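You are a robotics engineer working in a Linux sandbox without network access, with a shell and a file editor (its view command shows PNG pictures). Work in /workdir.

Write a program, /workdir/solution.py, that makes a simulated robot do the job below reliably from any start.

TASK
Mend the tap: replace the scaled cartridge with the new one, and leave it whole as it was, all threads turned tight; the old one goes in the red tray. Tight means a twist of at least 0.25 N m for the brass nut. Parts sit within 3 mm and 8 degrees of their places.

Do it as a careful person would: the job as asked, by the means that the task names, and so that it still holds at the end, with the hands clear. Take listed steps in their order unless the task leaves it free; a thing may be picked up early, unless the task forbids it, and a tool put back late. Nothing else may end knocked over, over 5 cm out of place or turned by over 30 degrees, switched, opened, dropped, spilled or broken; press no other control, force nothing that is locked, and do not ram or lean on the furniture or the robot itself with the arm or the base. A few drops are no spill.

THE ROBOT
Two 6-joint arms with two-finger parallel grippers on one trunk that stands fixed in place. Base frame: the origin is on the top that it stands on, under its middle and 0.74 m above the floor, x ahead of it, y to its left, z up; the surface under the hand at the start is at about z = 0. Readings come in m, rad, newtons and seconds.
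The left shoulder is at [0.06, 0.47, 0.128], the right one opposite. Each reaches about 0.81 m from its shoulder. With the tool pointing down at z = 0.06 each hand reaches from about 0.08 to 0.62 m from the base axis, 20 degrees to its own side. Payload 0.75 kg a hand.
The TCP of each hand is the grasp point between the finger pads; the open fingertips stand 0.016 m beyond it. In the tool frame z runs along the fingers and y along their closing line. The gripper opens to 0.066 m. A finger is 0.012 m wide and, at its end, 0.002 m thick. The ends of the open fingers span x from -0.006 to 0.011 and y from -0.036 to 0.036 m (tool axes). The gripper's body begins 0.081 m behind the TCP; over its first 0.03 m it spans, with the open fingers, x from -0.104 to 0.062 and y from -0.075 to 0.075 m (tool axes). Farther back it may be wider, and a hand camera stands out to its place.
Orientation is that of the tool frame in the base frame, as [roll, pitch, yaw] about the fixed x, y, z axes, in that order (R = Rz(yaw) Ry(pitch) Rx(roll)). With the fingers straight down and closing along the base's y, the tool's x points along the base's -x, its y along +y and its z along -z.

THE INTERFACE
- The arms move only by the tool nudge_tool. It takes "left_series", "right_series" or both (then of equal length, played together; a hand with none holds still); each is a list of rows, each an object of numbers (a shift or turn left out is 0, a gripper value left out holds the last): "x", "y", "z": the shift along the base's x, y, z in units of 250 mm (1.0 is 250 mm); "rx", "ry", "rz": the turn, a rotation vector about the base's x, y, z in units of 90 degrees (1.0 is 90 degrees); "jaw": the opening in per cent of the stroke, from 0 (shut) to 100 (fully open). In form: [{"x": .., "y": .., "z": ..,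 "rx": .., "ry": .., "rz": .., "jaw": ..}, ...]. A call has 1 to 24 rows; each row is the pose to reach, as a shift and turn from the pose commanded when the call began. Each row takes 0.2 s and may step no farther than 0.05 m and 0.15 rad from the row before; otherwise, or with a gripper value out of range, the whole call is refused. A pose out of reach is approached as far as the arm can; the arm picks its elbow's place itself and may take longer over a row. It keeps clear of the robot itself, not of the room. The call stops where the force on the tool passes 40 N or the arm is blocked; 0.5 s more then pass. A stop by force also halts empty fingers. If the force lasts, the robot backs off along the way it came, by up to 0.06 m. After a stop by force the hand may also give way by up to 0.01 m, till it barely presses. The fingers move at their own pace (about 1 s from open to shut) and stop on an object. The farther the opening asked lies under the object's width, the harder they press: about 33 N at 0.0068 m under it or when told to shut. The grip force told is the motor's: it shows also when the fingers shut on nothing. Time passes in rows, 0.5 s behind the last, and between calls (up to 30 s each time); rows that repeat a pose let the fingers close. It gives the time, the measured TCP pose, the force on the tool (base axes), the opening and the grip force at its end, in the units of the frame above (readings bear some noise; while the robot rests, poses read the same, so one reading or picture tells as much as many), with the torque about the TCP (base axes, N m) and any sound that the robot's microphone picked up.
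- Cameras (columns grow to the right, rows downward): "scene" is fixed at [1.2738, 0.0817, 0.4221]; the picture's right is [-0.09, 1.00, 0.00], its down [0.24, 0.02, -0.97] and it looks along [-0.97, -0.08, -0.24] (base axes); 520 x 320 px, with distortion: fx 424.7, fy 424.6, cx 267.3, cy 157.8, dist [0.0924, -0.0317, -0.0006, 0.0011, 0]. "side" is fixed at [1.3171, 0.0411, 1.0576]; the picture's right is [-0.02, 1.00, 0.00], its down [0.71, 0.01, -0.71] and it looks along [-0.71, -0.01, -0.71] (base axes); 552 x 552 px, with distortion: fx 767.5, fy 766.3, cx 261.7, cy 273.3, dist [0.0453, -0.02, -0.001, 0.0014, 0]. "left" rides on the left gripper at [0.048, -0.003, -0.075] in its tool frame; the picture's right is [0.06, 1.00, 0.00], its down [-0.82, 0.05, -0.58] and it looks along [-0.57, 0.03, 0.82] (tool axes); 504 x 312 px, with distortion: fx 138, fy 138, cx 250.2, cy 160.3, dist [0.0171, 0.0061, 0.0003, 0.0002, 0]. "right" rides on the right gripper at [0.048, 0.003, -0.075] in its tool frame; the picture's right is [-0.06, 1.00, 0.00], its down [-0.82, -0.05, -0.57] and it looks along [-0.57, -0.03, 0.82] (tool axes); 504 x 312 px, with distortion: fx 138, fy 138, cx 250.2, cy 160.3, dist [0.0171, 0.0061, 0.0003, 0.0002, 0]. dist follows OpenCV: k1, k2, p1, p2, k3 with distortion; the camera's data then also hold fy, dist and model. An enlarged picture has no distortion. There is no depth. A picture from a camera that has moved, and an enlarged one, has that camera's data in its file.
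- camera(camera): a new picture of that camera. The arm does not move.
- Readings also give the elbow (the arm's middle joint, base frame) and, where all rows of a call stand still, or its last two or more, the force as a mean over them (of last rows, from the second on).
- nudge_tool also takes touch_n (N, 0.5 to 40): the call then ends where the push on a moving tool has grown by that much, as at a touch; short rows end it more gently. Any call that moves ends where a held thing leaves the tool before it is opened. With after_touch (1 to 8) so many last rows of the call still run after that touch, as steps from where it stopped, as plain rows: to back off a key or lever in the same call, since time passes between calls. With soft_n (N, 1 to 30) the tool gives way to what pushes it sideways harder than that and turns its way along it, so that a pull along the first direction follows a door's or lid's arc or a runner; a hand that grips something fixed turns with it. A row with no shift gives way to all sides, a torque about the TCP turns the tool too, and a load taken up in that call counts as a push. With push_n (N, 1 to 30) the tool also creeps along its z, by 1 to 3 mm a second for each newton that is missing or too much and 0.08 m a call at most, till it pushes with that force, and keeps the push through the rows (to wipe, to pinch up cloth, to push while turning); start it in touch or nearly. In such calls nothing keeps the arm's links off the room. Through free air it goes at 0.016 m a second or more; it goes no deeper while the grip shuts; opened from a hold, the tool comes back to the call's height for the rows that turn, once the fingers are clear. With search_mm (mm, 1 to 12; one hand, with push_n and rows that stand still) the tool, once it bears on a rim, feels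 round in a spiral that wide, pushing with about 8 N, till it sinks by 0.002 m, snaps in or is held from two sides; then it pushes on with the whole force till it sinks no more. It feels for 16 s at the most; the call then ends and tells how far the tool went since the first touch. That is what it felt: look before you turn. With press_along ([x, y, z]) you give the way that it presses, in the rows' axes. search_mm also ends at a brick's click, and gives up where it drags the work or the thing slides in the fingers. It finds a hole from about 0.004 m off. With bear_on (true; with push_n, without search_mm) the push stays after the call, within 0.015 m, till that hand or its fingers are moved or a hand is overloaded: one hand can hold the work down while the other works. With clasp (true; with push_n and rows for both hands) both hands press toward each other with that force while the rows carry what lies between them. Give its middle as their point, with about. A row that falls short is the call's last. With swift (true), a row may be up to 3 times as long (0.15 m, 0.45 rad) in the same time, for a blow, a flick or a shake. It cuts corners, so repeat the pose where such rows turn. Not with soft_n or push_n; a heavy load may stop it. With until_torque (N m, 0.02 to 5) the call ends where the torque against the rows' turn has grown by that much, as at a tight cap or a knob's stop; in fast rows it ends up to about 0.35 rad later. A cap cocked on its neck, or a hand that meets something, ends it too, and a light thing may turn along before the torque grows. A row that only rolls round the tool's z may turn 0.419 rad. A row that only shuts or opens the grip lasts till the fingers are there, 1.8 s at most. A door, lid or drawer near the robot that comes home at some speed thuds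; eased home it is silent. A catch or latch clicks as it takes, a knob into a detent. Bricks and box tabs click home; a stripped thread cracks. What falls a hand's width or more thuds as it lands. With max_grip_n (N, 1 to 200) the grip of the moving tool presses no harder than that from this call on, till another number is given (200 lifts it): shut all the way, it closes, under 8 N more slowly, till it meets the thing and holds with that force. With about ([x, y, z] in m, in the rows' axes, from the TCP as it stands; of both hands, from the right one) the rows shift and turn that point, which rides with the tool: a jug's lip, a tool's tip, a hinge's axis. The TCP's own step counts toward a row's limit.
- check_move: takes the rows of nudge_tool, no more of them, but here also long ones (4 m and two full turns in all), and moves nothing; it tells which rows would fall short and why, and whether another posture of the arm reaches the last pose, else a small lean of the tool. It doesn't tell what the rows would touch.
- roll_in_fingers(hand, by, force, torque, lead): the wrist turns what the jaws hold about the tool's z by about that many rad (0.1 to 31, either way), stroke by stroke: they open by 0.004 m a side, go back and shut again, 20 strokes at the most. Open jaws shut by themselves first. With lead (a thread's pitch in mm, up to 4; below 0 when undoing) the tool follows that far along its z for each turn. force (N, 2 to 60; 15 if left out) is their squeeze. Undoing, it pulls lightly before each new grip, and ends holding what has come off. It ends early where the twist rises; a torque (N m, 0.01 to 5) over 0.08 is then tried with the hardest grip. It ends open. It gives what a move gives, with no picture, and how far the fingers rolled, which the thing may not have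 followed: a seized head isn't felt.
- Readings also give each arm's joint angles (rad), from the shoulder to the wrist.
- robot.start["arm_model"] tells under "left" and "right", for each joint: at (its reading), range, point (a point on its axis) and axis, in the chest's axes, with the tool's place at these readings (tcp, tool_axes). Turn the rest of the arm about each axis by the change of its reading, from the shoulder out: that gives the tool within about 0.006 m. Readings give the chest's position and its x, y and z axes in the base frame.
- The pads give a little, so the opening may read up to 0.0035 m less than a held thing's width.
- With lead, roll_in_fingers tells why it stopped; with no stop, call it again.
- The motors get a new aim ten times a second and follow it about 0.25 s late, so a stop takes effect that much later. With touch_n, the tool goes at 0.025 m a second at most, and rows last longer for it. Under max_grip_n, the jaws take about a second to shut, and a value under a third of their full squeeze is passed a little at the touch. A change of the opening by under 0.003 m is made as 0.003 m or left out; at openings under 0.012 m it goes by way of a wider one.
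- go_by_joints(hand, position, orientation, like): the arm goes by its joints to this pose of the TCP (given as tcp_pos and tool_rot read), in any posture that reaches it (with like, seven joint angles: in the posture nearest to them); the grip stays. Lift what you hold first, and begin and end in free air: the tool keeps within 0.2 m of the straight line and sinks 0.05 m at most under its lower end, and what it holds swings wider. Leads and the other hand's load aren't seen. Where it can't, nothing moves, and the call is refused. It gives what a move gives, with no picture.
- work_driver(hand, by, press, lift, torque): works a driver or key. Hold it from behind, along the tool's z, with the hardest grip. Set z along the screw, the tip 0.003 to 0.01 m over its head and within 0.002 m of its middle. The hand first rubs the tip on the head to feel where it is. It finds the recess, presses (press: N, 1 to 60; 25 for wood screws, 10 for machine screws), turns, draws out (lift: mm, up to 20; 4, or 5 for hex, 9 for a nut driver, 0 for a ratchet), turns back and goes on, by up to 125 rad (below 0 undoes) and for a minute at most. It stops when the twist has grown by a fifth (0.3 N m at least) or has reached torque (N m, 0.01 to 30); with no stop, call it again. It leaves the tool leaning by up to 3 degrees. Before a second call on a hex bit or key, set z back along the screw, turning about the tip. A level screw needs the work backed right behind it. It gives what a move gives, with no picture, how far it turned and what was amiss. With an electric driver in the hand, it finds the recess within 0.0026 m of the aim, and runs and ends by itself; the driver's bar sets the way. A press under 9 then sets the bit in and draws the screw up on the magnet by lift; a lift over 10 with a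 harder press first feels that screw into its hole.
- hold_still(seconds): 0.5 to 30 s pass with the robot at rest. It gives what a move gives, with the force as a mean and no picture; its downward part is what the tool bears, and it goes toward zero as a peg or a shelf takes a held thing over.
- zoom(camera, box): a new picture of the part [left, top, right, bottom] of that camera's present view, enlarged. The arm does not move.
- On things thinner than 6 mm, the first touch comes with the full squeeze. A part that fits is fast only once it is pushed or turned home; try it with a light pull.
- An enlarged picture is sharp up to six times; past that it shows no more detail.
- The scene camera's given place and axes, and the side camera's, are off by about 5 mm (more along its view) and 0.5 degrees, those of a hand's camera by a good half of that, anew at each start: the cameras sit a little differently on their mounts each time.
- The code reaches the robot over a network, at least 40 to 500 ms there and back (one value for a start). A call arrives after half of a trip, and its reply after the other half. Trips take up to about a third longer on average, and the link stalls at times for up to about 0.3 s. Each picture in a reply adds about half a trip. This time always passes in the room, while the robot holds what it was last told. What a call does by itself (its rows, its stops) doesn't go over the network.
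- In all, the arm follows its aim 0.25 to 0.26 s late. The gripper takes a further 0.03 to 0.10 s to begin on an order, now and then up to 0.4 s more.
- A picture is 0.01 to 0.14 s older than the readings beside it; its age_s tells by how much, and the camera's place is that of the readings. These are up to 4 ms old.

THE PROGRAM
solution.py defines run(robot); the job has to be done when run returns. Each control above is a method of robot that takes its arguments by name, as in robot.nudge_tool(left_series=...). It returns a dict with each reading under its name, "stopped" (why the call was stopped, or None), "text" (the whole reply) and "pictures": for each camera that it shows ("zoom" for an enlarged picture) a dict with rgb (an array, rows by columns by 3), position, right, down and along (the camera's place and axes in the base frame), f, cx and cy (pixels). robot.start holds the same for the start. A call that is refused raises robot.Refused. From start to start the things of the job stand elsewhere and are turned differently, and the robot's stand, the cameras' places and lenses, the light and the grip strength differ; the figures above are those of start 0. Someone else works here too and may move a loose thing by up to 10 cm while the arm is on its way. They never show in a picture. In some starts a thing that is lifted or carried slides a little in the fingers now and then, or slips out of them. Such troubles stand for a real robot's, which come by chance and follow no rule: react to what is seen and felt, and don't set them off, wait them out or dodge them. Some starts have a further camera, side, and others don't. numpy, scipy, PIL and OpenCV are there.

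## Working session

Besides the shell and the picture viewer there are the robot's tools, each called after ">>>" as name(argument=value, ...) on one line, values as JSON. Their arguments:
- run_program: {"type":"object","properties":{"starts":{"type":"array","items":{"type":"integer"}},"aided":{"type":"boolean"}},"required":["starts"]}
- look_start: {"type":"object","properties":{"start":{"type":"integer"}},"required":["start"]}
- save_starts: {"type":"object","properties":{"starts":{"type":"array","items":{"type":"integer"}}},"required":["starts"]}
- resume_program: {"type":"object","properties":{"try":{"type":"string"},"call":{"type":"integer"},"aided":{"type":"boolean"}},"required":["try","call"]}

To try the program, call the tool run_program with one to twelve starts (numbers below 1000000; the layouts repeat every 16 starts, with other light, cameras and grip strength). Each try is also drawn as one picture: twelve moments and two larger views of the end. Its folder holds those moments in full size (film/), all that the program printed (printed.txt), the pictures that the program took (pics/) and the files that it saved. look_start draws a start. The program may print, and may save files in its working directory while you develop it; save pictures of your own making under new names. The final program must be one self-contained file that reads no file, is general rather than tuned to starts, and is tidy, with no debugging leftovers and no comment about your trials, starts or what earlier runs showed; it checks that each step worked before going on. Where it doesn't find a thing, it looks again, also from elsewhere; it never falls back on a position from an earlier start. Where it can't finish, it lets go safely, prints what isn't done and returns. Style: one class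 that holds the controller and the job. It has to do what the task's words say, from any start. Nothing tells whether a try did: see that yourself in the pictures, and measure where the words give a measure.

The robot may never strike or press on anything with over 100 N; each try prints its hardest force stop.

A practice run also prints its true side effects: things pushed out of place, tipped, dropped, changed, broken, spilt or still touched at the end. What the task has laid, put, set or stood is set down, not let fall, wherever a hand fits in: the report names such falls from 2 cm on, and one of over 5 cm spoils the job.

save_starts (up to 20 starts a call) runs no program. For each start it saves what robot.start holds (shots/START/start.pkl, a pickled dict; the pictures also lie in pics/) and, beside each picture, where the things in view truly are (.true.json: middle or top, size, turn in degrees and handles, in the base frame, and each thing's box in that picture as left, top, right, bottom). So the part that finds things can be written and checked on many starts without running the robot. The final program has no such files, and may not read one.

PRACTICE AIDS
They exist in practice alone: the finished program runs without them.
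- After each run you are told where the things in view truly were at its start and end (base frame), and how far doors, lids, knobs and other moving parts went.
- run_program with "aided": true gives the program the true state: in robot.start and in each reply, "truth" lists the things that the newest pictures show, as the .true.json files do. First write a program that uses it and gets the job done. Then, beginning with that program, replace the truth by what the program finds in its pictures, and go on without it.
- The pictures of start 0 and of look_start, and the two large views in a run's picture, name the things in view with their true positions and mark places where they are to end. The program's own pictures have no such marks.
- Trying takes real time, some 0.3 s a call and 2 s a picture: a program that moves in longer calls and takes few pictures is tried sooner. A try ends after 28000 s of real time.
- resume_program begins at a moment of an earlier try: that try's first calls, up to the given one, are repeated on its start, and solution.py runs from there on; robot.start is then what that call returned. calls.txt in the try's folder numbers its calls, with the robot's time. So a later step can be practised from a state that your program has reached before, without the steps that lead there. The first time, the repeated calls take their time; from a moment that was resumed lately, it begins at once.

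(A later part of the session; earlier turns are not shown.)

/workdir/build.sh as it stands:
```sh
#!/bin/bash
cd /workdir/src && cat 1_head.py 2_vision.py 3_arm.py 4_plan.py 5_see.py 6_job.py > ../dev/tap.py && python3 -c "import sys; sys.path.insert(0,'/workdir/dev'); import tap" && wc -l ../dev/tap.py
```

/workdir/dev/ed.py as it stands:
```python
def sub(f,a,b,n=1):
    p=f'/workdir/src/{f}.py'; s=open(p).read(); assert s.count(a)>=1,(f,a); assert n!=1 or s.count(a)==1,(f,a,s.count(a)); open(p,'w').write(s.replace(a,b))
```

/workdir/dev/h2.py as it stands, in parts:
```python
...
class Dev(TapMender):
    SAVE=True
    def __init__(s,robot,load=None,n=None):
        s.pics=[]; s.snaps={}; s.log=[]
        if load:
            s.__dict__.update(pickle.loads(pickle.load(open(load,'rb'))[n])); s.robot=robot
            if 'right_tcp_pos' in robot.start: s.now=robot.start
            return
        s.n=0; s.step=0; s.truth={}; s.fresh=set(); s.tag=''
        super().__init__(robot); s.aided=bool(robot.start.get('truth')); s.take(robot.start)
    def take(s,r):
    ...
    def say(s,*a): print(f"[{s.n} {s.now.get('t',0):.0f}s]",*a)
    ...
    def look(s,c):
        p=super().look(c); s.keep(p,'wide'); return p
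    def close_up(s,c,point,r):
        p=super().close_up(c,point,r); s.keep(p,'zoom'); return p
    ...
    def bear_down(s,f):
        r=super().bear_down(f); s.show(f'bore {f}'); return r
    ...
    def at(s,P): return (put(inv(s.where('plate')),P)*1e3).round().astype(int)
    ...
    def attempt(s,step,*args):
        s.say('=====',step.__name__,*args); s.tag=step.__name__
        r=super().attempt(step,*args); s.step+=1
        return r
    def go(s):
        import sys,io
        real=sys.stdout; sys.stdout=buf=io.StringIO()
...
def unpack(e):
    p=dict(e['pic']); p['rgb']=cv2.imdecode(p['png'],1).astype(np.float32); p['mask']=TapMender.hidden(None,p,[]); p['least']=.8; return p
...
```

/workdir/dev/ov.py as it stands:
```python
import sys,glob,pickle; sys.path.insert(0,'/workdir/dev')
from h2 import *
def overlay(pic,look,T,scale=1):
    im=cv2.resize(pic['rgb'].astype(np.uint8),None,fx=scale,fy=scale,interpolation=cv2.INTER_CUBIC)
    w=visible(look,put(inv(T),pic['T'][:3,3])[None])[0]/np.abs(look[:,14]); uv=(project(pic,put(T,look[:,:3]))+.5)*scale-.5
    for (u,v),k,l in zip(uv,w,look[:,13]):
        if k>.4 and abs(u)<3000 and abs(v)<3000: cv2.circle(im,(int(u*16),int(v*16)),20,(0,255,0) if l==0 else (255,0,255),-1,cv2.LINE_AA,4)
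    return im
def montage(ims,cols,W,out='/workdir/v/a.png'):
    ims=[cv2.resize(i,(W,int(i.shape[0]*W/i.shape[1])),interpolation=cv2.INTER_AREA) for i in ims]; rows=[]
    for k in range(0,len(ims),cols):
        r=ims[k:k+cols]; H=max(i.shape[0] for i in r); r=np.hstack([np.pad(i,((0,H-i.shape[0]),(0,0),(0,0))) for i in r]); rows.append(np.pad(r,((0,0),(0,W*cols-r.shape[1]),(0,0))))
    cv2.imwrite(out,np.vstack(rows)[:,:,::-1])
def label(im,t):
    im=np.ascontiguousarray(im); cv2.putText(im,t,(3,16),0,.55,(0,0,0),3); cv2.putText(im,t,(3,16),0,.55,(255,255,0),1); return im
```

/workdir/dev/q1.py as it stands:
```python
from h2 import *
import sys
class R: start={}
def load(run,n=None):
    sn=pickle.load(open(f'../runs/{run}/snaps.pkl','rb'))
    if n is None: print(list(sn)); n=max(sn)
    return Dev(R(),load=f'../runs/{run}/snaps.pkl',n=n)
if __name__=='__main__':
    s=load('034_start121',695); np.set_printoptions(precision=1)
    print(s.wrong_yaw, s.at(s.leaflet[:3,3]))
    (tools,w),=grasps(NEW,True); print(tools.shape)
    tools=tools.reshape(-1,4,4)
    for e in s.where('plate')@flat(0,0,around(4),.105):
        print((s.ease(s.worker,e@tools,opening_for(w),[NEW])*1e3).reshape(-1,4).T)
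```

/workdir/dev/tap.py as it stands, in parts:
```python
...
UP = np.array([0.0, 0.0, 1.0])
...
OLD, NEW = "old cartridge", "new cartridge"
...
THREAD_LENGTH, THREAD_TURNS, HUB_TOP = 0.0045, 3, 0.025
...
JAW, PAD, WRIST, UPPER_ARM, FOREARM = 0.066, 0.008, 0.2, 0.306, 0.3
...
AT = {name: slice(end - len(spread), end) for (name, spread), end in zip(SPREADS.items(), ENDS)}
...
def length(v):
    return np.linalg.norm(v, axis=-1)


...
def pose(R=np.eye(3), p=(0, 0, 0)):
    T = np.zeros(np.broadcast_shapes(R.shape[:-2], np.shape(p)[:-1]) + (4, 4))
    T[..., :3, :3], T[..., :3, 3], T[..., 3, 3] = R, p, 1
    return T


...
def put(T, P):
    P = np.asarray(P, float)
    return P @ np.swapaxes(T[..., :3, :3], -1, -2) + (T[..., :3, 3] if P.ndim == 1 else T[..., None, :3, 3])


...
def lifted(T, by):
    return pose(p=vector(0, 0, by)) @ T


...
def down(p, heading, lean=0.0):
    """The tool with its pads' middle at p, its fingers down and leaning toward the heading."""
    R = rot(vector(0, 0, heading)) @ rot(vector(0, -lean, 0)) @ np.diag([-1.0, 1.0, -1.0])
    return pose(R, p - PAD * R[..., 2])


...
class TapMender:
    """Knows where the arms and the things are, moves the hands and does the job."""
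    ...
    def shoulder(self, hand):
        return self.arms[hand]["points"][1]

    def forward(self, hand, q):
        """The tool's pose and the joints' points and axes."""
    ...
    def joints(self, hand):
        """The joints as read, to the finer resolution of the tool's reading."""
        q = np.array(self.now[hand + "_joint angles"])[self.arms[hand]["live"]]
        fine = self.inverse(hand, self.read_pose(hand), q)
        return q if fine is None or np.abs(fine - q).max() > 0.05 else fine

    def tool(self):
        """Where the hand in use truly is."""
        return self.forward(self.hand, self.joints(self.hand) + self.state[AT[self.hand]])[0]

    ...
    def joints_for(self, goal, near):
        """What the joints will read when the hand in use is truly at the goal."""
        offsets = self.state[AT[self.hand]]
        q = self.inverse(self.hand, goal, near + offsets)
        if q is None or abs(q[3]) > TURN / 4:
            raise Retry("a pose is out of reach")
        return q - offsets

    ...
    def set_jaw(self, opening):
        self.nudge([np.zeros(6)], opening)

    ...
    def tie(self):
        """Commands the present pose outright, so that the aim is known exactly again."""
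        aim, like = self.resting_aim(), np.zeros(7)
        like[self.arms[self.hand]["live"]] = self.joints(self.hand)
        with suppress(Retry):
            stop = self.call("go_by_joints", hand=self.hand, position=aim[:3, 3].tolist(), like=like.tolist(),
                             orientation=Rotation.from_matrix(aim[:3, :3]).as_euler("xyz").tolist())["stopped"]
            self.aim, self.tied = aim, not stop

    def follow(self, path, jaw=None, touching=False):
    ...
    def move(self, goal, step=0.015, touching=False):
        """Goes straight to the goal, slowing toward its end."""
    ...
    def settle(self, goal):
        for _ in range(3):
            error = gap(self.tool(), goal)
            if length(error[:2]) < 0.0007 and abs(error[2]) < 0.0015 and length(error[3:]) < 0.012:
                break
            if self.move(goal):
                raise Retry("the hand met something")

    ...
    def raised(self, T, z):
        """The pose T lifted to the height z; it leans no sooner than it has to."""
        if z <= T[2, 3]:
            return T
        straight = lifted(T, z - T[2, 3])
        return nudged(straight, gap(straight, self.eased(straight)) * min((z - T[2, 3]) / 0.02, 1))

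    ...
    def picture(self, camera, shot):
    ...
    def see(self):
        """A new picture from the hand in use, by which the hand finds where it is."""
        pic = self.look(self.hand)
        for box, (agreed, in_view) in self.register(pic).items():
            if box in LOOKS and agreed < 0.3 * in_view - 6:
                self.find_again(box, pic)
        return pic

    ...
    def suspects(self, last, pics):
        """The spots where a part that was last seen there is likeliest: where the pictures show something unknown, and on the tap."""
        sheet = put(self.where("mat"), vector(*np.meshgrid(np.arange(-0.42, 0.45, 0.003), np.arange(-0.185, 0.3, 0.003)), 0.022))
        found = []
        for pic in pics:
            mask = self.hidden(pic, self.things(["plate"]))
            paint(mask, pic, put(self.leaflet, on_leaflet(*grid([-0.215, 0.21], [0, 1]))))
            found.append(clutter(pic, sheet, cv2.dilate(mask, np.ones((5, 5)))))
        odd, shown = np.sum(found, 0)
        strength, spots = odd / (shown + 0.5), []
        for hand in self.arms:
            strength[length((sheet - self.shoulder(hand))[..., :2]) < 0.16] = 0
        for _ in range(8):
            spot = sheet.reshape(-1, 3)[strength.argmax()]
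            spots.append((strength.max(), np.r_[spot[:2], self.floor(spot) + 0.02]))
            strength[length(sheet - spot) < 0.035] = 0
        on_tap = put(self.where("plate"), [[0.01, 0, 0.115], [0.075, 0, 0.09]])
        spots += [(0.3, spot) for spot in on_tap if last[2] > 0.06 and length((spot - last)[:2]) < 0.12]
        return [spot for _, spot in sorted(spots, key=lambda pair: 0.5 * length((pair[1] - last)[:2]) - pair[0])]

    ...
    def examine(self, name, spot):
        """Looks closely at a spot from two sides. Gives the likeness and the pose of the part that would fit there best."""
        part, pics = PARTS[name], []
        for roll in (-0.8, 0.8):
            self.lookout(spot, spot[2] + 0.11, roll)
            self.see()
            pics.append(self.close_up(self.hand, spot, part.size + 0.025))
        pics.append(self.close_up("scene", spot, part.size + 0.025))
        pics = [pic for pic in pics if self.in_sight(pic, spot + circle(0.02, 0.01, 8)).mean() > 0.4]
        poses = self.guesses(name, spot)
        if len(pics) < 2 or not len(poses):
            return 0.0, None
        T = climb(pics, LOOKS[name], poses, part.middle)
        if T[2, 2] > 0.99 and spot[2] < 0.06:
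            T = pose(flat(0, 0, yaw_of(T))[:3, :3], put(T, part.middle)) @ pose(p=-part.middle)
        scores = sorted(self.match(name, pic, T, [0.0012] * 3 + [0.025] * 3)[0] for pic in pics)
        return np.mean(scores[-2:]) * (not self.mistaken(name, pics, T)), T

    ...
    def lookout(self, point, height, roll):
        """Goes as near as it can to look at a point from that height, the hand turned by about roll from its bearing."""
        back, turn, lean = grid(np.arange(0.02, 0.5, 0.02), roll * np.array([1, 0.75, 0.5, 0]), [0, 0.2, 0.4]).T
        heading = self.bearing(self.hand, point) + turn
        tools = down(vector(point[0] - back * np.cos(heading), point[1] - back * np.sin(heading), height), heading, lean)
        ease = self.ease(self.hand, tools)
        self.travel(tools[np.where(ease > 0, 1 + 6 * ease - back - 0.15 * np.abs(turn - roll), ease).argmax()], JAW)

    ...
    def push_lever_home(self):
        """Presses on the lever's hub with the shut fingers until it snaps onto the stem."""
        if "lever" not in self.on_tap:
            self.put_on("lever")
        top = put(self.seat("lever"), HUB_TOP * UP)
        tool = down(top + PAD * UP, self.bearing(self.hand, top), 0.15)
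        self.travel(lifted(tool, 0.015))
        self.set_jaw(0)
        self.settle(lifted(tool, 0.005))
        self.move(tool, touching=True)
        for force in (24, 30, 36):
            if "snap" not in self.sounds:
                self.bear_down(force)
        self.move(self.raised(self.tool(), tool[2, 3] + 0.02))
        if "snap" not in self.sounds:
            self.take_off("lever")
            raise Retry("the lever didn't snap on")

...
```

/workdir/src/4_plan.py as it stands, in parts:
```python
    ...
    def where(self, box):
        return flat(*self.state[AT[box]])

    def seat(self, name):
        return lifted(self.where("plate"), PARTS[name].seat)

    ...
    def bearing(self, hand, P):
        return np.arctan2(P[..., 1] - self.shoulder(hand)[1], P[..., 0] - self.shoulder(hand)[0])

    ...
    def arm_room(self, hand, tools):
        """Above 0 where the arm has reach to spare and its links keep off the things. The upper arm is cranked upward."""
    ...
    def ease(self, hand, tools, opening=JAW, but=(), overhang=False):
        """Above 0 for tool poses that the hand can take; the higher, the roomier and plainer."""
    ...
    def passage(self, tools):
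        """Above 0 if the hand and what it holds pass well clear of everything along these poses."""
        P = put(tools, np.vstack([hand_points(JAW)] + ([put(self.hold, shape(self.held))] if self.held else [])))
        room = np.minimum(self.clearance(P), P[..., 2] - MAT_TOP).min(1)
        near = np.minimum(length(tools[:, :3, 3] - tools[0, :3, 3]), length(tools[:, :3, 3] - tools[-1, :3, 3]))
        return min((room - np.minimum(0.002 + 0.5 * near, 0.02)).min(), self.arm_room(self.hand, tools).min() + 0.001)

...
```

```bash
cd /workdir/runs; grep -n "" 034_start118/full.txt | sed -n '/===== take_off old/,/===== put_on new/p' | cut -c1-170; grep -l "no clear way" 0*/full.txt 0*/printed.txt | tail -20
```

```text
50:[178 343s] ===== take_off old cartridge
51:[182 352s] seen old cartridge 0.55 rise 0.0 tilt 0/0 err [-0.5 -1.1  0. ] yaw -0
52:[189 361s] closed on old cartridge r [  0.1  -0.3 134.9] tilt [-0.1 -0.1] hd 0 F [0.3, 1.4, 0.0] Mz 0.0 w 0.0078
53:[191 364s] hold old cartridge [0.67, 0.65] d [-0.1 -1. ] -0.1 tilt 0/0 err [0.4 0.4 0.6] yaw 0
54:[193 370s] DROP old cartridge [-127   21  159]
55:dropped old cartridge; trying again
56:[193 370s] search old cartridge [-127   21  159]
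57:[201 385s] suspects: truth [-120  -19   35] tilt 65 rank 3 off 18 
58:[208 398s] find_again tray [-4.6  1.6]
59:[210 398s] examine old cartridge 0.66 spot [-102  -18   28] tilt 62/65 err [-0.4 -1.5  1.6]
60:[219 420s] examine old cartridge 0.52 spot [-99  18  28] tilt 113/65 err [ 7.7 15.8 -7.7]
61:no clear way; trying again
62:[219 420s] search old cartridge [-128   21  159]
63:[227 445s] suspects: truth [-120  -19   35] tilt 65 rank 0 off 15 
64:[236 458s] examine old cartridge 0.69 spot [-129    9   28] tilt 63/65 err [-0.8 -1.7  1.6]
65:no clear way; trying again
66:[236 458s] search old cartridge [-128   21  159]
67:[244 483s] suspects: truth [-120  -19   35] tilt 65 rank 0 off 15 
68:no clear way; trying again
69:[244 483s] search old cartridge [-128   21  159]
70:[252 500s] suspects: truth [-120  -19   35] tilt 65 rank 0 off 18 
71:[261 514s] examine old cartridge 0.67 spot [-138  -18   32] tilt 64/65 err [-0.7 -1.5  1.6]
72:no clear way; trying again
73:[261 514s] search old cartridge [-128   21  159]
74:[269 539s] suspects: truth [-120  -19   35] tilt 65 rank 0 off 15 
75:[278 553s] examine old cartridge 0.39 spot [-91 -51  28] tilt 19/65 err [ 45.2 -27.2  10.3]
76:no clear way; trying again
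77:[278 553s] search old cartridge [-128   21  159]
78:[286 576s] suspects: truth [-120  -19   35] tilt 65 rank 0 off 15 
79:no clear way; trying again
80:[286 576s] search old cartridge [-128   21  159]
81:[294 593s] suspects: truth [-120  -19   35] tilt 65 rank 0 off 15 
82:[300 607s] suspects: truth [-120  -19   35] tilt 65 rank 0 off 16 
83:[306 622s] suspects: truth [-120  -19   35] tilt 65 rank 0 off 16 
84:[315 636s] examine old cartridge 0.27 spot [-211  -95   28] tilt 156/65 err [  17.9 -133.3  -12.1]
85:[320 655s] reg BAD [-2.9  4.   1.6] [(62, 97), (30, 77), (26, 84)]
86:[326 667s] reg BAD [-0.5  0.7  1.1] [(35, 71), (20, 55), (27, 84)]
87:[328 670s] suspects: truth [-120  -19   35] tilt 65 rank 0 off 6 
88:[330 675s] find_again plate [0. 0.]
89:[335 680s] examine old cartridge 0.73 spot [-114  -18   28] tilt 65/65 err [ 0.  -0.1 -0.2]
90:[342 702s] locate old cartridge [0.73] [-117  -18   33] tilt 64/65 err [-0.1 -0.1 -0.4]
91:[345 705s] locate old cartridge [0.74] [-118  -19   34] tilt 64/65 err [-0.3 -1.2  0.7]
92:[349 712s] closed on old cartridge r [-143.4  -30.6   54.8] tilt [ 7.4 23.3] hd 2 F [-0.2, 0.4, -0.3] Mz 0.05 w 0.0078
93:[352 713s] hold old cartridge [0.5, 0.58, 0.57, 0.58] d [17.4 12.6] 28.7 tilt 39/64 err [-5.  -3.8 -4.1]
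94:[358 721s] hold old cartridge [0.37, 0.53, 0.59, 0.58, 0.7, 0.7] d [-29.9   2.6] -19.2 tilt 19/30 err [  2.8   8.4 -16.1]
95:[361 727s] hold old cartridge [0.64, 0.64] d [ 0.9 -1.7] -0.8 tilt 1/11 err [  0.9   3.  -16.5] yaw 0
96:[362 730s] let go old cartridge tilt 0 r [-180.1   20.7   89.1] tilt [-33.7 -19.6] hd 30 F [0.2, -0.2, 1.6] Mz 0.02 w 0.0078
97:[368 735s] locate old cartridge [0.74] [-175   23   42] tilt 1/0 err [-0.6 -1.2  3.1] yaw 1
98:[368 735s] ===== put_on new cartridge
033_start101/full.txt
034_start118/full.txt
033_start101/printed.txt
034_start118/printed.txt
035_start138/printed.txt
```

```bash
cd /workdir/dev; export OMP_NUM_THREADS=1 OPENBLAS_NUM_THREADS=1; cat > q4.py <<'E'
from q1 import *
def kin(s):
    Q={h:s.joints(h) for h in s.arms}
    s.joints=lambda h:Q[h]; s.tie=lambda:None; s.tied=True
    def follow(path,jaw=None,touching=False): Q[s.hand]=path[-1]
    s.follow=follow; return Q
def why(s,goal):
    start,offsets=s.tool(),s.state[AT[s.hand]]
    for level in np.arange(min(start[2,3],goal[2,3]),.4,.04):
        try:
            first=s.joints_for(s.raised(start,level),s.joints(s.hand)); last=s.joints_for(s.raised(goal,level),first)
        except Retry: print('  level %.2f IK'%level); continue
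        across=np.linspace(first,last,20); tools=np.array([s.forward(s.hand,q+offsets)[0] for q in across])
        print('  level %.2f passage %.0f arm %.0f'%(level,s.passage(tools)*1e3,s.arm_room(s.hand,tools).min()*1e3),first.round(2),last.round(2))
if __name__=='__main__':
    s=load('034_start118',236); Q=kin(s); np.set_printoptions(precision=2)
    tr=s.travel
    def travel(goal,jaw=None):
        try: tr(goal,jaw); print('ok',Q[s.hand],s.at(goal[:3,3]))
        except Retry as e: print('FAIL',e,s.at(goal[:3,3]),'ease %.0f'%(s.ease(s.hand,goal[None])[0]*1e3)); why(s,goal)
    s.travel=travel
    for sp in([-120,-19,28],[-135,-18,28],[-150,20,28],[-175,25,32],[-200,-20,28]):
        spot=put(s.where('plate'),np.array(sp)/1e3); print(sp)
        for roll in(-.8,.8): s.lookout(spot,spot[2]+.11,roll)
E
python3 q4.py
```

```text
[-120, -19, 28]
ok [ 1.18 -0.19  2.06 -0.01  1.26  0.89] [-138  -10  146]
ok [ 1.08 -0.19  2.06 -0.01  1.26 -0.81] [-129  -37  146]
[-135, -18, 28]
ok [ 1.21 -0.23  2.1  -0.01  1.26  0.89] [-153   -9  146]
ok [ 1.1  -0.23  2.1  -0.01  1.26 -0.81] [-143  -36  146]
[-150, 20, 28]
ok [ 1.35 -0.23  2.1  -0.01  1.26  0.89] [-169   26  146]
ok [ 1.24 -0.23  2.1  -0.01  1.26 -0.81] [-155    1  146]
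[-175, 25, 32]
ok [ 1.41 -0.3   2.15 -0.01  1.28  0.9 ] [-194   30  150]
ok [ 1.3  -0.3   2.15 -0.01  1.28 -0.81] [-179    5  150]
[-200, -20, 28]
ok [ 1.31 -0.44  2.28 -0.01  1.29  0.91] [-219  -13  146]
ok [ 1.18 -0.44  2.28 -0.01  1.29 -0.83] [-206  -39  146]
```

```bash
cd /workdir/dev; export OMP_NUM_THREADS=1 OPENBLAS_NUM_THREADS=1; cat > q5.py <<'E'
from q4 import *
s=load('034_start118',244); Q=kin(s); np.set_printoptions(precision=2)
D=pickle.load(open('../runs/034_start118/data.pkl','rb')); pics=[unpack(e) for e in D if 236<e['n']<=244]; print(len(pics))
tr=s.travel
def travel(goal,jaw=None):
    try: tr(goal,jaw); print('ok',Q[s.hand],s.at(goal[:3,3]))
    except Retry as e: print('FAIL',e,s.at(goal[:3,3]),'ease %.0f'%(s.ease(s.hand,goal[None])[0]*1e3)); why(s,goal)
s.travel=travel
for spot in TapMender.suspects(s,s.lost[OLD],pics):
    print(s.at(spot))
    for roll in(-.8,.8): s.lookout(spot,spot[2]+.11,roll)
E
python3 q5.py
```

```text
2
[-105  -18   28]
ok [ 1.17 -0.14  2.01 -0.01  1.26  0.89] [-123   -9  146]
ok [ 1.07 -0.14  2.01 -0.01  1.26 -0.81] [-114  -36  146]
[-93 249  20]
FAIL no clear way [-256  238  137] ease 17
  level 0.14 passage -53 arm 10 [ 1.07 -0.14  2.01 -0.01  1.26 -0.81] [ 2.17  0.06  1.86 -0.44  1.13  1.51]
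  level 0.18 passage -53 arm 10 [ 1.07 -0.17  1.93 -0.01  1.37 -0.81] [ 2.17  0.02  1.77 -0.42  1.25  1.46]
  level 0.22 passage -53 arm 10 [ 1.07 -0.18  1.81 -0.01  1.5  -0.81] [ 2.17  0.    1.66 -0.4   1.37  1.4 ]
  level 0.26 passage -54 arm 10 [ 1.07 -0.18  1.68 -0.01  1.63 -0.81] [ 2.17 -0.    1.53 -0.4   1.49  1.35]
  level 0.30 passage -54 arm 10 [ 1.07 -0.16  1.52 -0.01  1.77 -0.81] [ 2.17  0.01  1.38 -0.4   1.62  1.3 ]
  level 0.34 passage -54 arm 10 [ 1.07 -0.13  1.34 -0.01  1.91 -0.81] [ 2.17  0.05  1.2  -0.41  1.76  1.25]
  level 0.38 passage -54 arm 6 [ 1.07 -0.06  1.13 -0.01  2.06 -0.81] [ 2.17  0.12  0.96 -0.42  1.91  1.18]
ok [ 1.27  0.1   1.81  0.4   1.1  -1.32] [-81 126 137]
[-93  15  28]
ok [ 1.24 -0.07  1.93 -0.01  1.26  0.89] [-111   22  146]
ok [ 1.16 -0.07  1.93 -0.01  1.26 -0.8 ] [-100   -4  146]
[-74 293  20]
FAIL no clear way [-256  276  137] ease 17
  level 0.14 passage -72 arm 10 [ 1.16 -0.07  1.93 -0.01  1.26 -0.8 ] [ 2.19  0.17  1.72 -0.43  1.16  1.49]
  level 0.18 passage -73 arm 10 [ 1.16 -0.09  1.85 -0.01  1.37 -0.8 ] [ 2.19  0.14  1.63 -0.41  1.27  1.44]
  level 0.22 passage -73 arm 10 [ 1.16 -0.11  1.73 -0.01  1.5  -0.8 ] [ 2.19  0.12  1.51 -0.4   1.39  1.38]
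  level 0.26 passage -73 arm 10 [ 1.16 -0.11  1.6  -0.01  1.64 -0.8 ] [ 2.19  0.12  1.38 -0.4   1.52  1.33]
  level 0.30 passage -73 arm 10 [ 1.16 -0.09  1.44 -0.01  1.77 -0.8 ] [ 2.19  0.14  1.22 -0.4   1.65  1.28]
  level 0.34 passage -73 arm 10 [ 1.16 -0.05  1.26 -0.01  1.92 -0.8 ] [ 2.19  0.19  1.01 -0.41  1.79  1.22]
  level 0.38 passage -73 arm 5 [ 1.16  0.02  1.03 -0.01  2.08 -0.8 ] [ 2.19  0.28  0.73 -0.43  1.97  1.14]
ok [ 1.2   0.17  1.72  0.4   1.16 -1.4 ] [-52 112 137]
[-141  -21   32]
ok [ 1.21 -0.26  2.12 -0.01  1.27  0.9 ] [-159  -12  150]
ok [ 1.1  -0.26  2.12 -0.01  1.27 -0.81] [-150  -39  150]
[-131  294   20]
FAIL no clear way [-252  271  137] ease 17
  level 0.14 passage -64 arm 10 [ 1.1  -0.26  2.12 -0.01  1.27 -0.81] [ 2.17  0.14  1.77 -0.43  1.11  1.39]
  level 0.18 passage -64 arm 10 [ 1.1  -0.28  2.04 -0.01  1.37 -0.81] [ 2.17  0.1   1.67 -0.4   1.22  1.33]
  level 0.22 passage -64 arm 10 [ 1.1  -0.3   1.92 -0.01  1.51 -0.81] [ 2.17  0.08  1.56 -0.39  1.34  1.28]
  level 0.26 passage -64 arm 10 [ 1.1  -0.3   1.79 -0.01  1.64 -0.81] [ 2.17  0.08  1.43 -0.38  1.47  1.24]
  level 0.30 passage -64 arm 10 [ 1.1  -0.28  1.63 -0.01  1.77 -0.81] [ 2.17  0.1   1.27 -0.38  1.6   1.18]
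  level 0.34 passage -64 arm 10 [ 1.1  -0.24  1.46 -0.01  1.91 -0.81] [ 2.17  0.14  1.07 -0.39  1.74  1.13]
  level 0.38 passage -65 arm 7 [ 1.1  -0.18  1.26 -0.01  2.05 -0.81] [ 2.17  0.23  0.81 -0.41  1.91  1.06]
ok [ 1.24  0.08  1.84  0.41  1.15 -1.46] [-92 115 137]
[-105  216   20]
FAIL no clear way [-248  210  137] ease 17
  level 0.14 passage -61 arm 10 [ 1.24  0.08  1.84  0.41  1.15 -1.46] [ 2.14 -0.01  1.95 -0.44  1.11  1.51]
  level 0.18 passage -62 arm 10 [ 1.24  0.04  1.74  0.39  1.27 -1.4 ] [ 2.14 -0.05  1.86 -0.42  1.23  1.45]
  level 0.22 passage -63 arm 10 [ 1.24  0.02  1.63  0.38  1.39 -1.35] [ 2.14 -0.08  1.75 -0.41  1.36  1.4 ]
  level 0.26 passage -64 arm 10 [ 1.24  0.02  1.5   0.38  1.51 -1.3 ] [ 2.14 -0.08  1.62 -0.4   1.48  1.35]
  level 0.30 passage -65 arm 10 [ 1.24  0.04  1.35  0.38  1.64 -1.25] [ 2.14 -0.07  1.47 -0.4   1.6   1.3 ]
  level 0.34 passage -67 arm 10 [ 1.24  0.08  1.16  0.39  1.77 -1.19] [ 2.14 -0.03  1.3  -0.4   1.74  1.24]
  level 0.38 passage -68 arm 10 [ 1.24  0.15  0.93  0.41  1.93 -1.12] [ 2.14  0.02  1.08 -0.42  1.88  1.18]
ok [ 1.26  0.03  1.9   0.4   1.08 -1.32] [-98 113 137]
[-129  258   20]
FAIL no clear way [-251  241  137] ease 17
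  level 0.14 passage -68 arm 10 [ 1.26  0.03  1.9   0.4   1.08 -1.32] [ 2.16  0.06  1.87 -0.43  1.09  1.43]
  level 0.18 passage -69 arm 10 [ 1.26 -0.01  1.81  0.38  1.2  -1.26] [ 2.16  0.02  1.78 -0.41  1.21  1.37]
  level 0.22 passage -70 arm 10 [ 1.26 -0.03  1.7   0.37  1.32 -1.21] [ 2.16 -0.    1.67 -0.4   1.34  1.32]
  level 0.26 passage -71 arm 10 [ 1.26 -0.04  1.57  0.36  1.44 -1.16] [ 2.16 -0.01  1.54 -0.39  1.46  1.27]
  level 0.30 passage -72 arm 10 [ 1.26 -0.02  1.42  0.36  1.57 -1.11] [ 2.16  0.01  1.38 -0.39  1.59  1.22]
  level 0.34 passage -73 arm 10 [ 1.26  0.01  1.24  0.36  1.7  -1.06] [ 2.16  0.05  1.2  -0.39  1.72  1.17]
  level 0.38 passage -74 arm 10 [ 1.26  0.08  1.02  0.37  1.85 -0.99] [ 2.16  0.11  0.97 -0.41  1.88  1.1 ]
ok [ 1.27  0.04  1.89  0.41  1.11 -1.4 ] [-105  117  137]
```

```bash
cd /workdir/dev; export OMP_NUM_THREADS=1 OPENBLAS_NUM_THREADS=1; cat c8.py c7.py an.py; python3 c8.py '034_*' 2>&1 | tail -30
```

```text
from ov import *
for f in sorted(sum([glob.glob('../runs/'+a+'/data.pkl') for a in sys.argv[1:]],[])):
    last={}; out=[]
    for e in pickle.load(open(f,'rb')):
        for k,t in e['truth'].items():
            if k in last and length(np.subtract(t['centre'],last[k]))>.006 and (k not in TN.values() and 'nut' not in k or e['n']<25): out.append((k,e['n'],np.round(np.subtract(t['centre'],last[k])*1e3).tolist()))
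            last[k]=t['centre']
    if out: print(f.split('/')[2],out[:4])
print(list(last))
# arm room (by the program's own beliefs) against reported contacts
from ov import *
import re,os
for run in sorted(sum([glob.glob('../runs/'+a) for a in sys.argv[1:]],[])):
    if not os.path.exists(run+'/snaps.pkl'): continue
    S=pickle.load(open(run+'/snaps.pkl','rb')); D=[e for e in pickle.load(open(run+'/data.pkl','rb')) if e.get('leaflet') is not None]
    if not D: continue
    b=TapMender.__new__(TapMender); b.__dict__.update(pickle.loads(S[max(S)])); b.held=None; b.loose={}; b.on_tap={}
    hit={int(m[0]):int(m[1]) for m in re.findall(r'\[(\d+) \d+s\] TEXT.*leant on something, up to (\d+)',open(run+'/full.txt').read())}
    rows=[]
    for l in pickle.load(open(run+'/log.pkl','rb')):
        if l[1]!='nudge_tool': continue
        e=min(D,key=lambda e:abs(e['n']-l[0])); b.state=e['state']; b.leaflet=e['leaflet']
        sp=b.posture(l[3],l[4][None])[0][0]; r=b.arm_room(l[3],l[4][None])[0]
        if r<0.5*sp-0.0031 or l[0] in hit: rows.append((r*1e3,l[0],hit.get(l[0],0)))
    rows.sort(); f=lambda r:f"{r[0]:.1f}"+(f"(#{r[1]}:{r[2]}N)" if r[2] else '')
    print(run[8:],' '.join(map(f,rows[:7])),'|',' '.join(f(r) for r in rows[7:] if r[2]))
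# flag near misses in the logs
import re,sys,glob,numpy as np
for f in sorted(sum([glob.glob('../runs/'+a+'/full.txt') for a in sys.argv[1:]],[])):
    out=[]
    for l in open(f):
        l=l.strip(); m=re.search(r'tilt (\d+)/(\d+) err \[([^\]]*)\]',l); bad=False
        if m and 'stale' not in l:
            e=np.array(m[3].split(),float); ex='examine' in l
            sc=re.search(r'examine \D+ ([\d.]+) spot',l)
            bad=(abs(int(m[1])-int(m[2]))>4 or np.abs(e).max()>3.5) and not (ex and float(sc[1])<.55)
            y=re.search(r'yaw (-?\d+)',l); bad|=bool(y and abs(int(y[1]))>6 and not ex)
        if 'lowered' in l: bad=int(re.search(r'calls (\d+)',l)[1])>9 or float(re.search(r'high (-?[\d.]+)',l)[1])>5.5
        if 'let go' in l: bad=int(re.search(r'tilt (\d+)',l)[1])>4
        if 'STOP' in l and 'torque' not in l or 'leant' in l or 'find_tray' in l or 'thud' in l or 'crack' in l or 'trying again' in l or 'Stopped' in l or 'Error' in l: bad=True
        if bad: out.append('   '+l[:135])
    print(f.split('/')[2]); print('\n'.join(out))
['new cartridge', 'cover dome', 'tap lever', 'tap leaflet', 'tap body', 'blue work mat', 'red tray', 'green draining board', 'brass nut', 'scaled cartridge', 'washing tub', 'yellow t-shirt']
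```

```bash
cd /workdir/dev; export OMP_NUM_THREADS=1 OPENBLAS_NUM_THREADS=1; cat > c10.py <<'E'
# when did the leaflet / tap / tray move
from ov import *
for f in sorted(sum([glob.glob('../runs/'+a+'/data.pkl') for a in sys.argv[1:]],[])):
    last={}; out=[]
    for e in pickle.load(open(f,'rb')):
        for k in('tap leaflet','red tray','tap body'):
            if k not in e['fresh']: continue
            t=e['truth'][k]
            if k in last and length(np.subtract(t['centre'],last[k][0]))>.0021: out.append((k,last[k][1],e['n'],e['tag'],np.round(np.subtract(t['centre'],last[k][0])*1e3).tolist()))
            last[k]=t['centre'],e['n']
    if out: print(f.split('/')[2],out[:6])
E
python3 c10.py '034_*' '033_*' '032_*'; python3 c7.py '034_*'
```

```text
032_start6 [('tap body', 102, 111, 'seat nut', [-1.0, -2.0, 0.0])]
033_start101 [('tap body', 314, 324, 'search nut', [-5.0, -6.0, 0.0]), ('tap body', 342, 349, 'hold nut', [-3.0, -4.0, 1.0]), ('tap body', 349, 357, 'search nut', [144.0, 54.0, -1.0]), ('tap body', 597, 600, 'examine nut', [105.0, -119.0, -31.0]), ('tap leaflet', 724, 729, 'search nut', [-5.0, 10.0, 0.0]), ('red tray', 733, 748, 'examine nut', [42.0, 97.0, 0.0])]
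033_start102 [('tap body', 100, 109, 'seat nut', [-1.0, -2.0, 0.0])]
033_start103 [('tap body', 156, 161, 'hold nut', [-2.0, -2.0, 0.0])]
033_start106 [('tap body', 156, 161, 'hold nut', [-2.0, -2.0, 0.0])]
033_start109 [('tap body', 307, 320, 'locate dome', [-3.0, -1.0, 0.0])]
034_start116 [('tap body', 149, 155, 'hold nut', [-1.0, -2.0, 0.0])]
034_start118 [('red tray', 191, 198, 'search old cartridge', [-3.0, -3.0, 0.0])]Traceback (most recent call last):
  File "/workdir/dev/c7.py", line 15, in <module>
    if r<0.5*sp-0.0031 or l[0] in hit: rows.append((r*1e3,l[0],hit.get(l[0],0)))
       ^^^^^^^^^^^^^^^
ValueError: The truth value of an array with more than one element is ambiguous. Use a.any() or a.all()
```

```bash
cd /workdir/dev; export OMP_NUM_THREADS=1 OPENBLAS_NUM_THREADS=1; sed -i 's/sp=b.posture(l\[3\],l\[4\]\[None\])\[0\]\[0\]/sp=b.posture(l[3],l[4][None])[3][0]/' c7.py; python3 c7.py '034_*'; python3 - <<'E'
from ov import *
last=None
for e in pickle.load(open('../runs/034_start115/data.pkl','rb')):
    if 'tap leaflet' in e['fresh']:
        t=e['truth']['tap leaflet']; k=(tuple(t['centre']),t['yaw'])
        if k!=last: print(e['n'],e['tag'],k); last=k
        prev=e['n']
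E
grep -n "leaflet\|leant" ../runs/034_start115/full.txt | cut -c1-200
```

```text
034_start112 0.6 1.0 1.1 2.4 2.5 2.7 4.2 | 
034_start113 2.0 2.1 2.4 3.3 3.3 3.5 3.5 | 
034_start114 5.8 5.9 6.0 6.3 6.8 6.8 7.0 | 
034_start115 -7.2 -3.2 -3.2 -3.0 -2.3 -2.1 0.4 | 
034_start116 2.7 3.4 4.1 4.1 4.2 4.2 4.2 | 
034_start117 9.8 9.8 9.8 9.8 9.8 9.8 9.8 | 
034_start118 9.8 9.8 9.8 9.8 9.8 9.8 9.8 | 
034_start120 7.8 8.1 8.1 8.3 8.4 8.5 8.6 | 
034_start121 0.8 2.7 3.6 3.8 3.8 3.8 3.8 | 
034_start122 2.5 2.5 2.6 2.6 2.6 2.6 2.6 | 
6 survey ((0.2, -0.191, 0.133), 139.0)
74 hold lever ((0.199, -0.192, 0.133), 139.0)
126 hold dome ((0.198, -0.192, 0.133), 138.0)
167 hold dome ((0.198, -0.193, 0.133), 138.0)
2:[0 0s] leaflet err [-2.5 -0.3] -0.4
5:[11 30s] leaflet err [-3.3  0.6] -0.2
```

```bash
cd /workdir/dev; export OMP_NUM_THREADS=1 OPENBLAS_NUM_THREADS=1; sed -i 's/f=lambda r:f"{r\[0\]:.1f}"+(f"(#{r\[1\]}:{r\[2\]}N)" if r\[2\] else .*/f=lambda r:f"{r[0]:.1f}#{r[1]}"+(f"({r[2]}N)" if r[2] else "")/' c7.py; python3 c7.py '034_start115' '035_*' '033_*'; sed -n 5,50p ../runs/034_start115/full.txt | cut -c1-150
```

```text
033_start100 1.7#239 2.6#106 2.8#92 2.9#107 3.0#105 3.0#288 3.0#108 | 
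033_start101 0.1#529 0.4#532 0.5#897 1.5#894 1.6#893 1.8#892 9.6#899 | 
033_start102 9.8#2 9.8#4 9.8#6 9.8#8 9.8#9 9.8#11 9.8#12 | 
033_start103 9.8#2 9.8#4 9.8#8 9.8#9 9.8#11 9.8#13 9.8#15 | 
033_start104 7.2#139 7.3#127 7.3#309 7.5#140 7.5#313 7.6#134 7.6#128 | 
033_start105 0.3#24 0.4#574 0.6#573 0.8#572 2.2#307 2.3#569 2.6#115 | 
033_start106 1.8#115 1.8#117 2.3#142 2.3#140 2.4#141 2.6#126 2.7#127 | 
033_start107 -7.2#271 -4.1#251 -4.0#254 -3.1#255 -1.8#277 -1.7#276 -1.0#272 | 
033_start108 8.0#322 8.1#327 8.1#325 8.1#326 8.5#328 8.5#324 8.6#323 | 
033_start109 9.3#396 9.3#395 9.4#398 9.5#397 9.8#2 9.8#4 9.8#9 | 
033_start110 2.2#232 2.6#73 2.6#104 2.7#103 2.7#101 2.7#102 2.8#82 | 
034_start115 -7.2#69 -3.2#67 -3.2#277 -3.0#68 -2.3#279 -2.1#278 0.4#162 | 
[11 30s] leaflet err [-3.3  0.6] -0.2
[11 30s] ===== stow new cartridge
[11 30s] search new cartridge [65 -5  0]
[15 39s] find_again plate [0. 0.]
[18 47s] suspects: truth [206 -49  39] tilt 0 rank 3 off 7 
[27 66s] examine new cartridge 0.77 spot [238 -55  28] tilt 0/0 err [ 0.9  0.4 -0.8] yaw 1
[27 66s] ===== take_off lever
[30 82s] seen lever 0.74 rise -0.2 tilt 0/0 err [ 1.   0.2 -0.7] yaw -0
[37 95s] closed on lever r [ -0.1   1.1 143.1] tilt [ 6.1 -5.8] hd -45 F [-1.8, -1.7, -0.6] Mz -0.03 w 0.0445
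[38 97s] TEXT nudge_tool ['heard: pop']
[39 97s] hold lever [0.85, 0.89] d [ 0.7 -0.1] 0.0 tilt 0/0 err [-0.9 -0.4  0.1] yaw 1
[40 102s] TEXT nudge_tool ['heard: thud']
[41 105s] DROP lever [147  17 175]
dropped lever; trying again
[41 105s] search lever [147  17 175]
[46 114s] find_again plate [0. 0.]
[49 122s] suspects: truth [115  -1  94] tilt 9 rank 0 off 40 
[52 130s] find_again plate [0. 0.]
[58 140s] examine lever 0.78 spot [75  0 90] tilt 9/9 err [ 0.4  2.3 -2.1] yaw 0
[62 160s] locate lever [0.82] [96  7 89] tilt 9/9 err [-0.1  0.8 -0.4] yaw 1
[65 164s] locate lever [0.8] [96  7 90] tilt 9/9 err [-0.   1.2 -0. ] yaw 1
[68 170s] closed on lever r [116.9  -3.7 108.8] tilt [8.7 0.7] hd 157 F [0.1, 1.2, 0.5] Mz -0.01 w 0.0212
[70 172s] hold lever [0.73, 0.73] d [ 0.5 -0. ] 0.0 tilt 9/9 err [-1.4  1.2  0.4] yaw 1
[75 187s] hold lever [0.76, 0.77] d [ 0.1 -0.1] -0.0 tilt 0/1 err [-0.3 -0.6 -0.5] yaw 0
[76 191s] let go lever tilt 0 r [93.6 90.3 39.5] tilt [-0.1  0.2] hd -29 F [-3.2, -3.4, 3.7] Mz 0.05 w 0.0212
[82 198s] locate lever [0.8, 0.55] [115  78  24] tilt 0/0 err [-0.  -0.1 -0.7] yaw 0
[82 198s] ===== take_off dome
[86 208s] seen dome 0.72 rise 0.5 tilt 0/0 err [0.5 0.3 0.5]
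[91 218s] closed on dome r [ -0.    1.4 112.7] tilt [-0.3 -8.5] hd -90 F [-0.5, 0.3, -1.2] Mz 0.02 w 0.0552
[93 221s] hold dome [0.84, 0.83] d [ 1.  -1.1] -0.0 tilt 0/0 err [-0.7 -0.5  1.2]
[95 228s] DROP dome [-87  46 191]
dropped dome; trying again
[95 228s] search dome [-87  46 191]
[104 247s] suspects: truth [-75 117  21] tilt 162 rank 0 off 4 
[113 264s] examine dome 0.91 spot [-72 120  20] tilt 163/162 err [ 0.3 -1.   0.2]
[116 276s] locate dome [0.77] [-75 117  21] tilt 161/162 err [ 0.1 -0.2  0. ]
[119 280s] locate dome [0.85] [-76 117  22] tilt 161/162 err [ 0.4 -0.1  0.7]
[124 291s] closed on dome r [-76.1 114.6  32.2] tilt [ 3.6 22.5] hd -94 F [0.8, 0.5, -0.1] Mz 0.0 w 0.055
[126 293s] hold dome [0.85, 0.85] d [-1.6  5.5] -0.7 tilt 160/162 err [ 0.1 -0.8 -5.2]
[130 306s] reg BAD [0. 0. 0.] [(0, 10), (0, 0), (0, 0)]
[131 306s] hold dome [0.9, 0.9] d [ 0.1 -0.4] -0.2 tilt 90/93 err [ 0.1  0.4 -1.7]
[132 310s] let go dome tilt 90 r [-194.6  165.1   35.2] tilt [ 20.9 -36. ] hd -60 F [0.5, -0.7, 2.3] Mz 0.07 w 0.055
[136 317s] search dome [-187  154   28]
[144 338s] suspects: truth [-191  156   28] tilt 90 rank 0 off 3 
[153 354s] examine dome 0.72 spot [-193  153   20] tilt 90/90 err [ 1.  -1.3 -0.2]
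[156 372s] reg BAD [0. 0. 0.] [(0, 6), (0, 0), (0, 0)]
```

```bash
cd /workdir/dev; export OMP_NUM_THREADS=1 OPENBLAS_NUM_THREADS=1; cat > e2.py <<'E'
from ed import sub
sub('6_job','''        top = put(self.seat("lever"), HUB_TOP * UP)
        tool = down(top + PAD * UP, self.bearing(self.hand, top), 0.15)
        self.travel(lifted(tool, 0.015))
        self.set_jaw(0)
        self.settle(lifted(tool, 0.005))
        self.move(tool, touching=True)
        for force in (24, 30, 36):
            if "snap" not in self.sounds:
                self.bear_down(force)
        self.move(self.raised(self.tool(), tool[2, 3] + 0.02))
''','''
        def tool():
            top = put(self.seat("lever"), HUB_TOP * UP)
            return down(top, self.bearing(self.hand, top), 0.15) @ pose(p=[-0.005, 0, -PAD])

        for force in (24, 30, 36):
            if "snap" not in self.sounds:
                self.travel(lifted(tool(), 0.015))
                self.see()
                self.set_jaw(0)
                self.settle(lifted(tool(), 0.005))
                self.move(tool(), touching=True)
                self.bear_down(force)
                self.move(self.raised(self.tool(), tool()[2, 3] + 0.02))
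''')
sub('6_job','''"""Presses on the lever's hub with the shut fingers until it snaps onto the stem."""''','''"""Presses the corner of the shut fingers on the middle of the lever's hub until it snaps onto the stem."""''')
sub('5_see','''        for hand in self.arms:
            strength[length((sheet - self.shoulder(hand))[..., :2]) < 0.16] = 0
''','''        for post in (np.zeros(3), *map(self.shoulder, self.arms)):
            strength[length((sheet - post)[..., :2]) < (0.16 if post.any() else 0.1)] = 0
''')
sub('5_see','''            self.lookout(spot, spot[2] + 0.11, roll)
            self.see()
            pics.append(self.close_up(self.hand, spot, part.size + 0.025))
''','''            with suppress(Retry):
                self.lookout(spot, spot[2] + 0.11, roll)
                self.see()
                pics.append(self.close_up(self.hand, spot, part.size + 0.025))
''')
E
python3 e2.py && ../build.sh; python3 - <<'E'
import re
s=open('/workdir/dev/h2.py').read()
s=s.replace('''        s.say('=====',step.__name__,*args); s.tag=step.__name__
''','''        s.say('=====',step.__name__,*args); s.tag=step.__name__
        if s.WATCH and s.worker:
            for c in s.shots:
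                if c not in s.arms: s.tag='watch'; s.look(c)
''').replace("    SAVE=True\n","    SAVE=True; WATCH=False\n")
open('/workdir/dev/h2.py','w').write(s)
E
cat > ../solution.py <<'E'
import sys; sys.path.insert(0,'/workdir/dev')
from h2 import *
Dev.WATCH=True
def run(robot): Dev(robot).go()
E
python3 - <<'E'
from s1 import *
for n in (0,5):
    b,tr=load(n); pic=b.picture('right',b.shots['right']); print(n,{k:v['centre'] for k,v in tr.items()})
E
```

```text
1815 ../dev/tap.py
0 {'new cartridge': [0.331, 0.107, 0.039], 'cover dome': [0.453, -0.092, 0.104], 'tap lever': [0.427, -0.066, 0.14], 'tap leaflet': [0.196, -0.208, 0.133], 'tap body': [0.433, -0.072, 0.054], 'blue work mat': [0.445, -0.078, 0.004], 'red tray': [0.559, -0.233, 0.018]}
5 {'new cartridge': [0.356, 0.052, 0.039], 'cover dome': [0.262, -0.099, 0.104], 'tap lever': [0.287, -0.073, 0.14], 'folded t-shirt': [0.365, 0.667, 0.015], 'pile board': [0.366, 0.666, 0.003], 'tap leaflet': [0.226, 0.195, 0.133], 'tap body': [0.281, -0.079, 0.054], 'red tray': [0.12, -0.205, 0.018], 'blue work mat': [0.276, -0.092, 0.004]}
```

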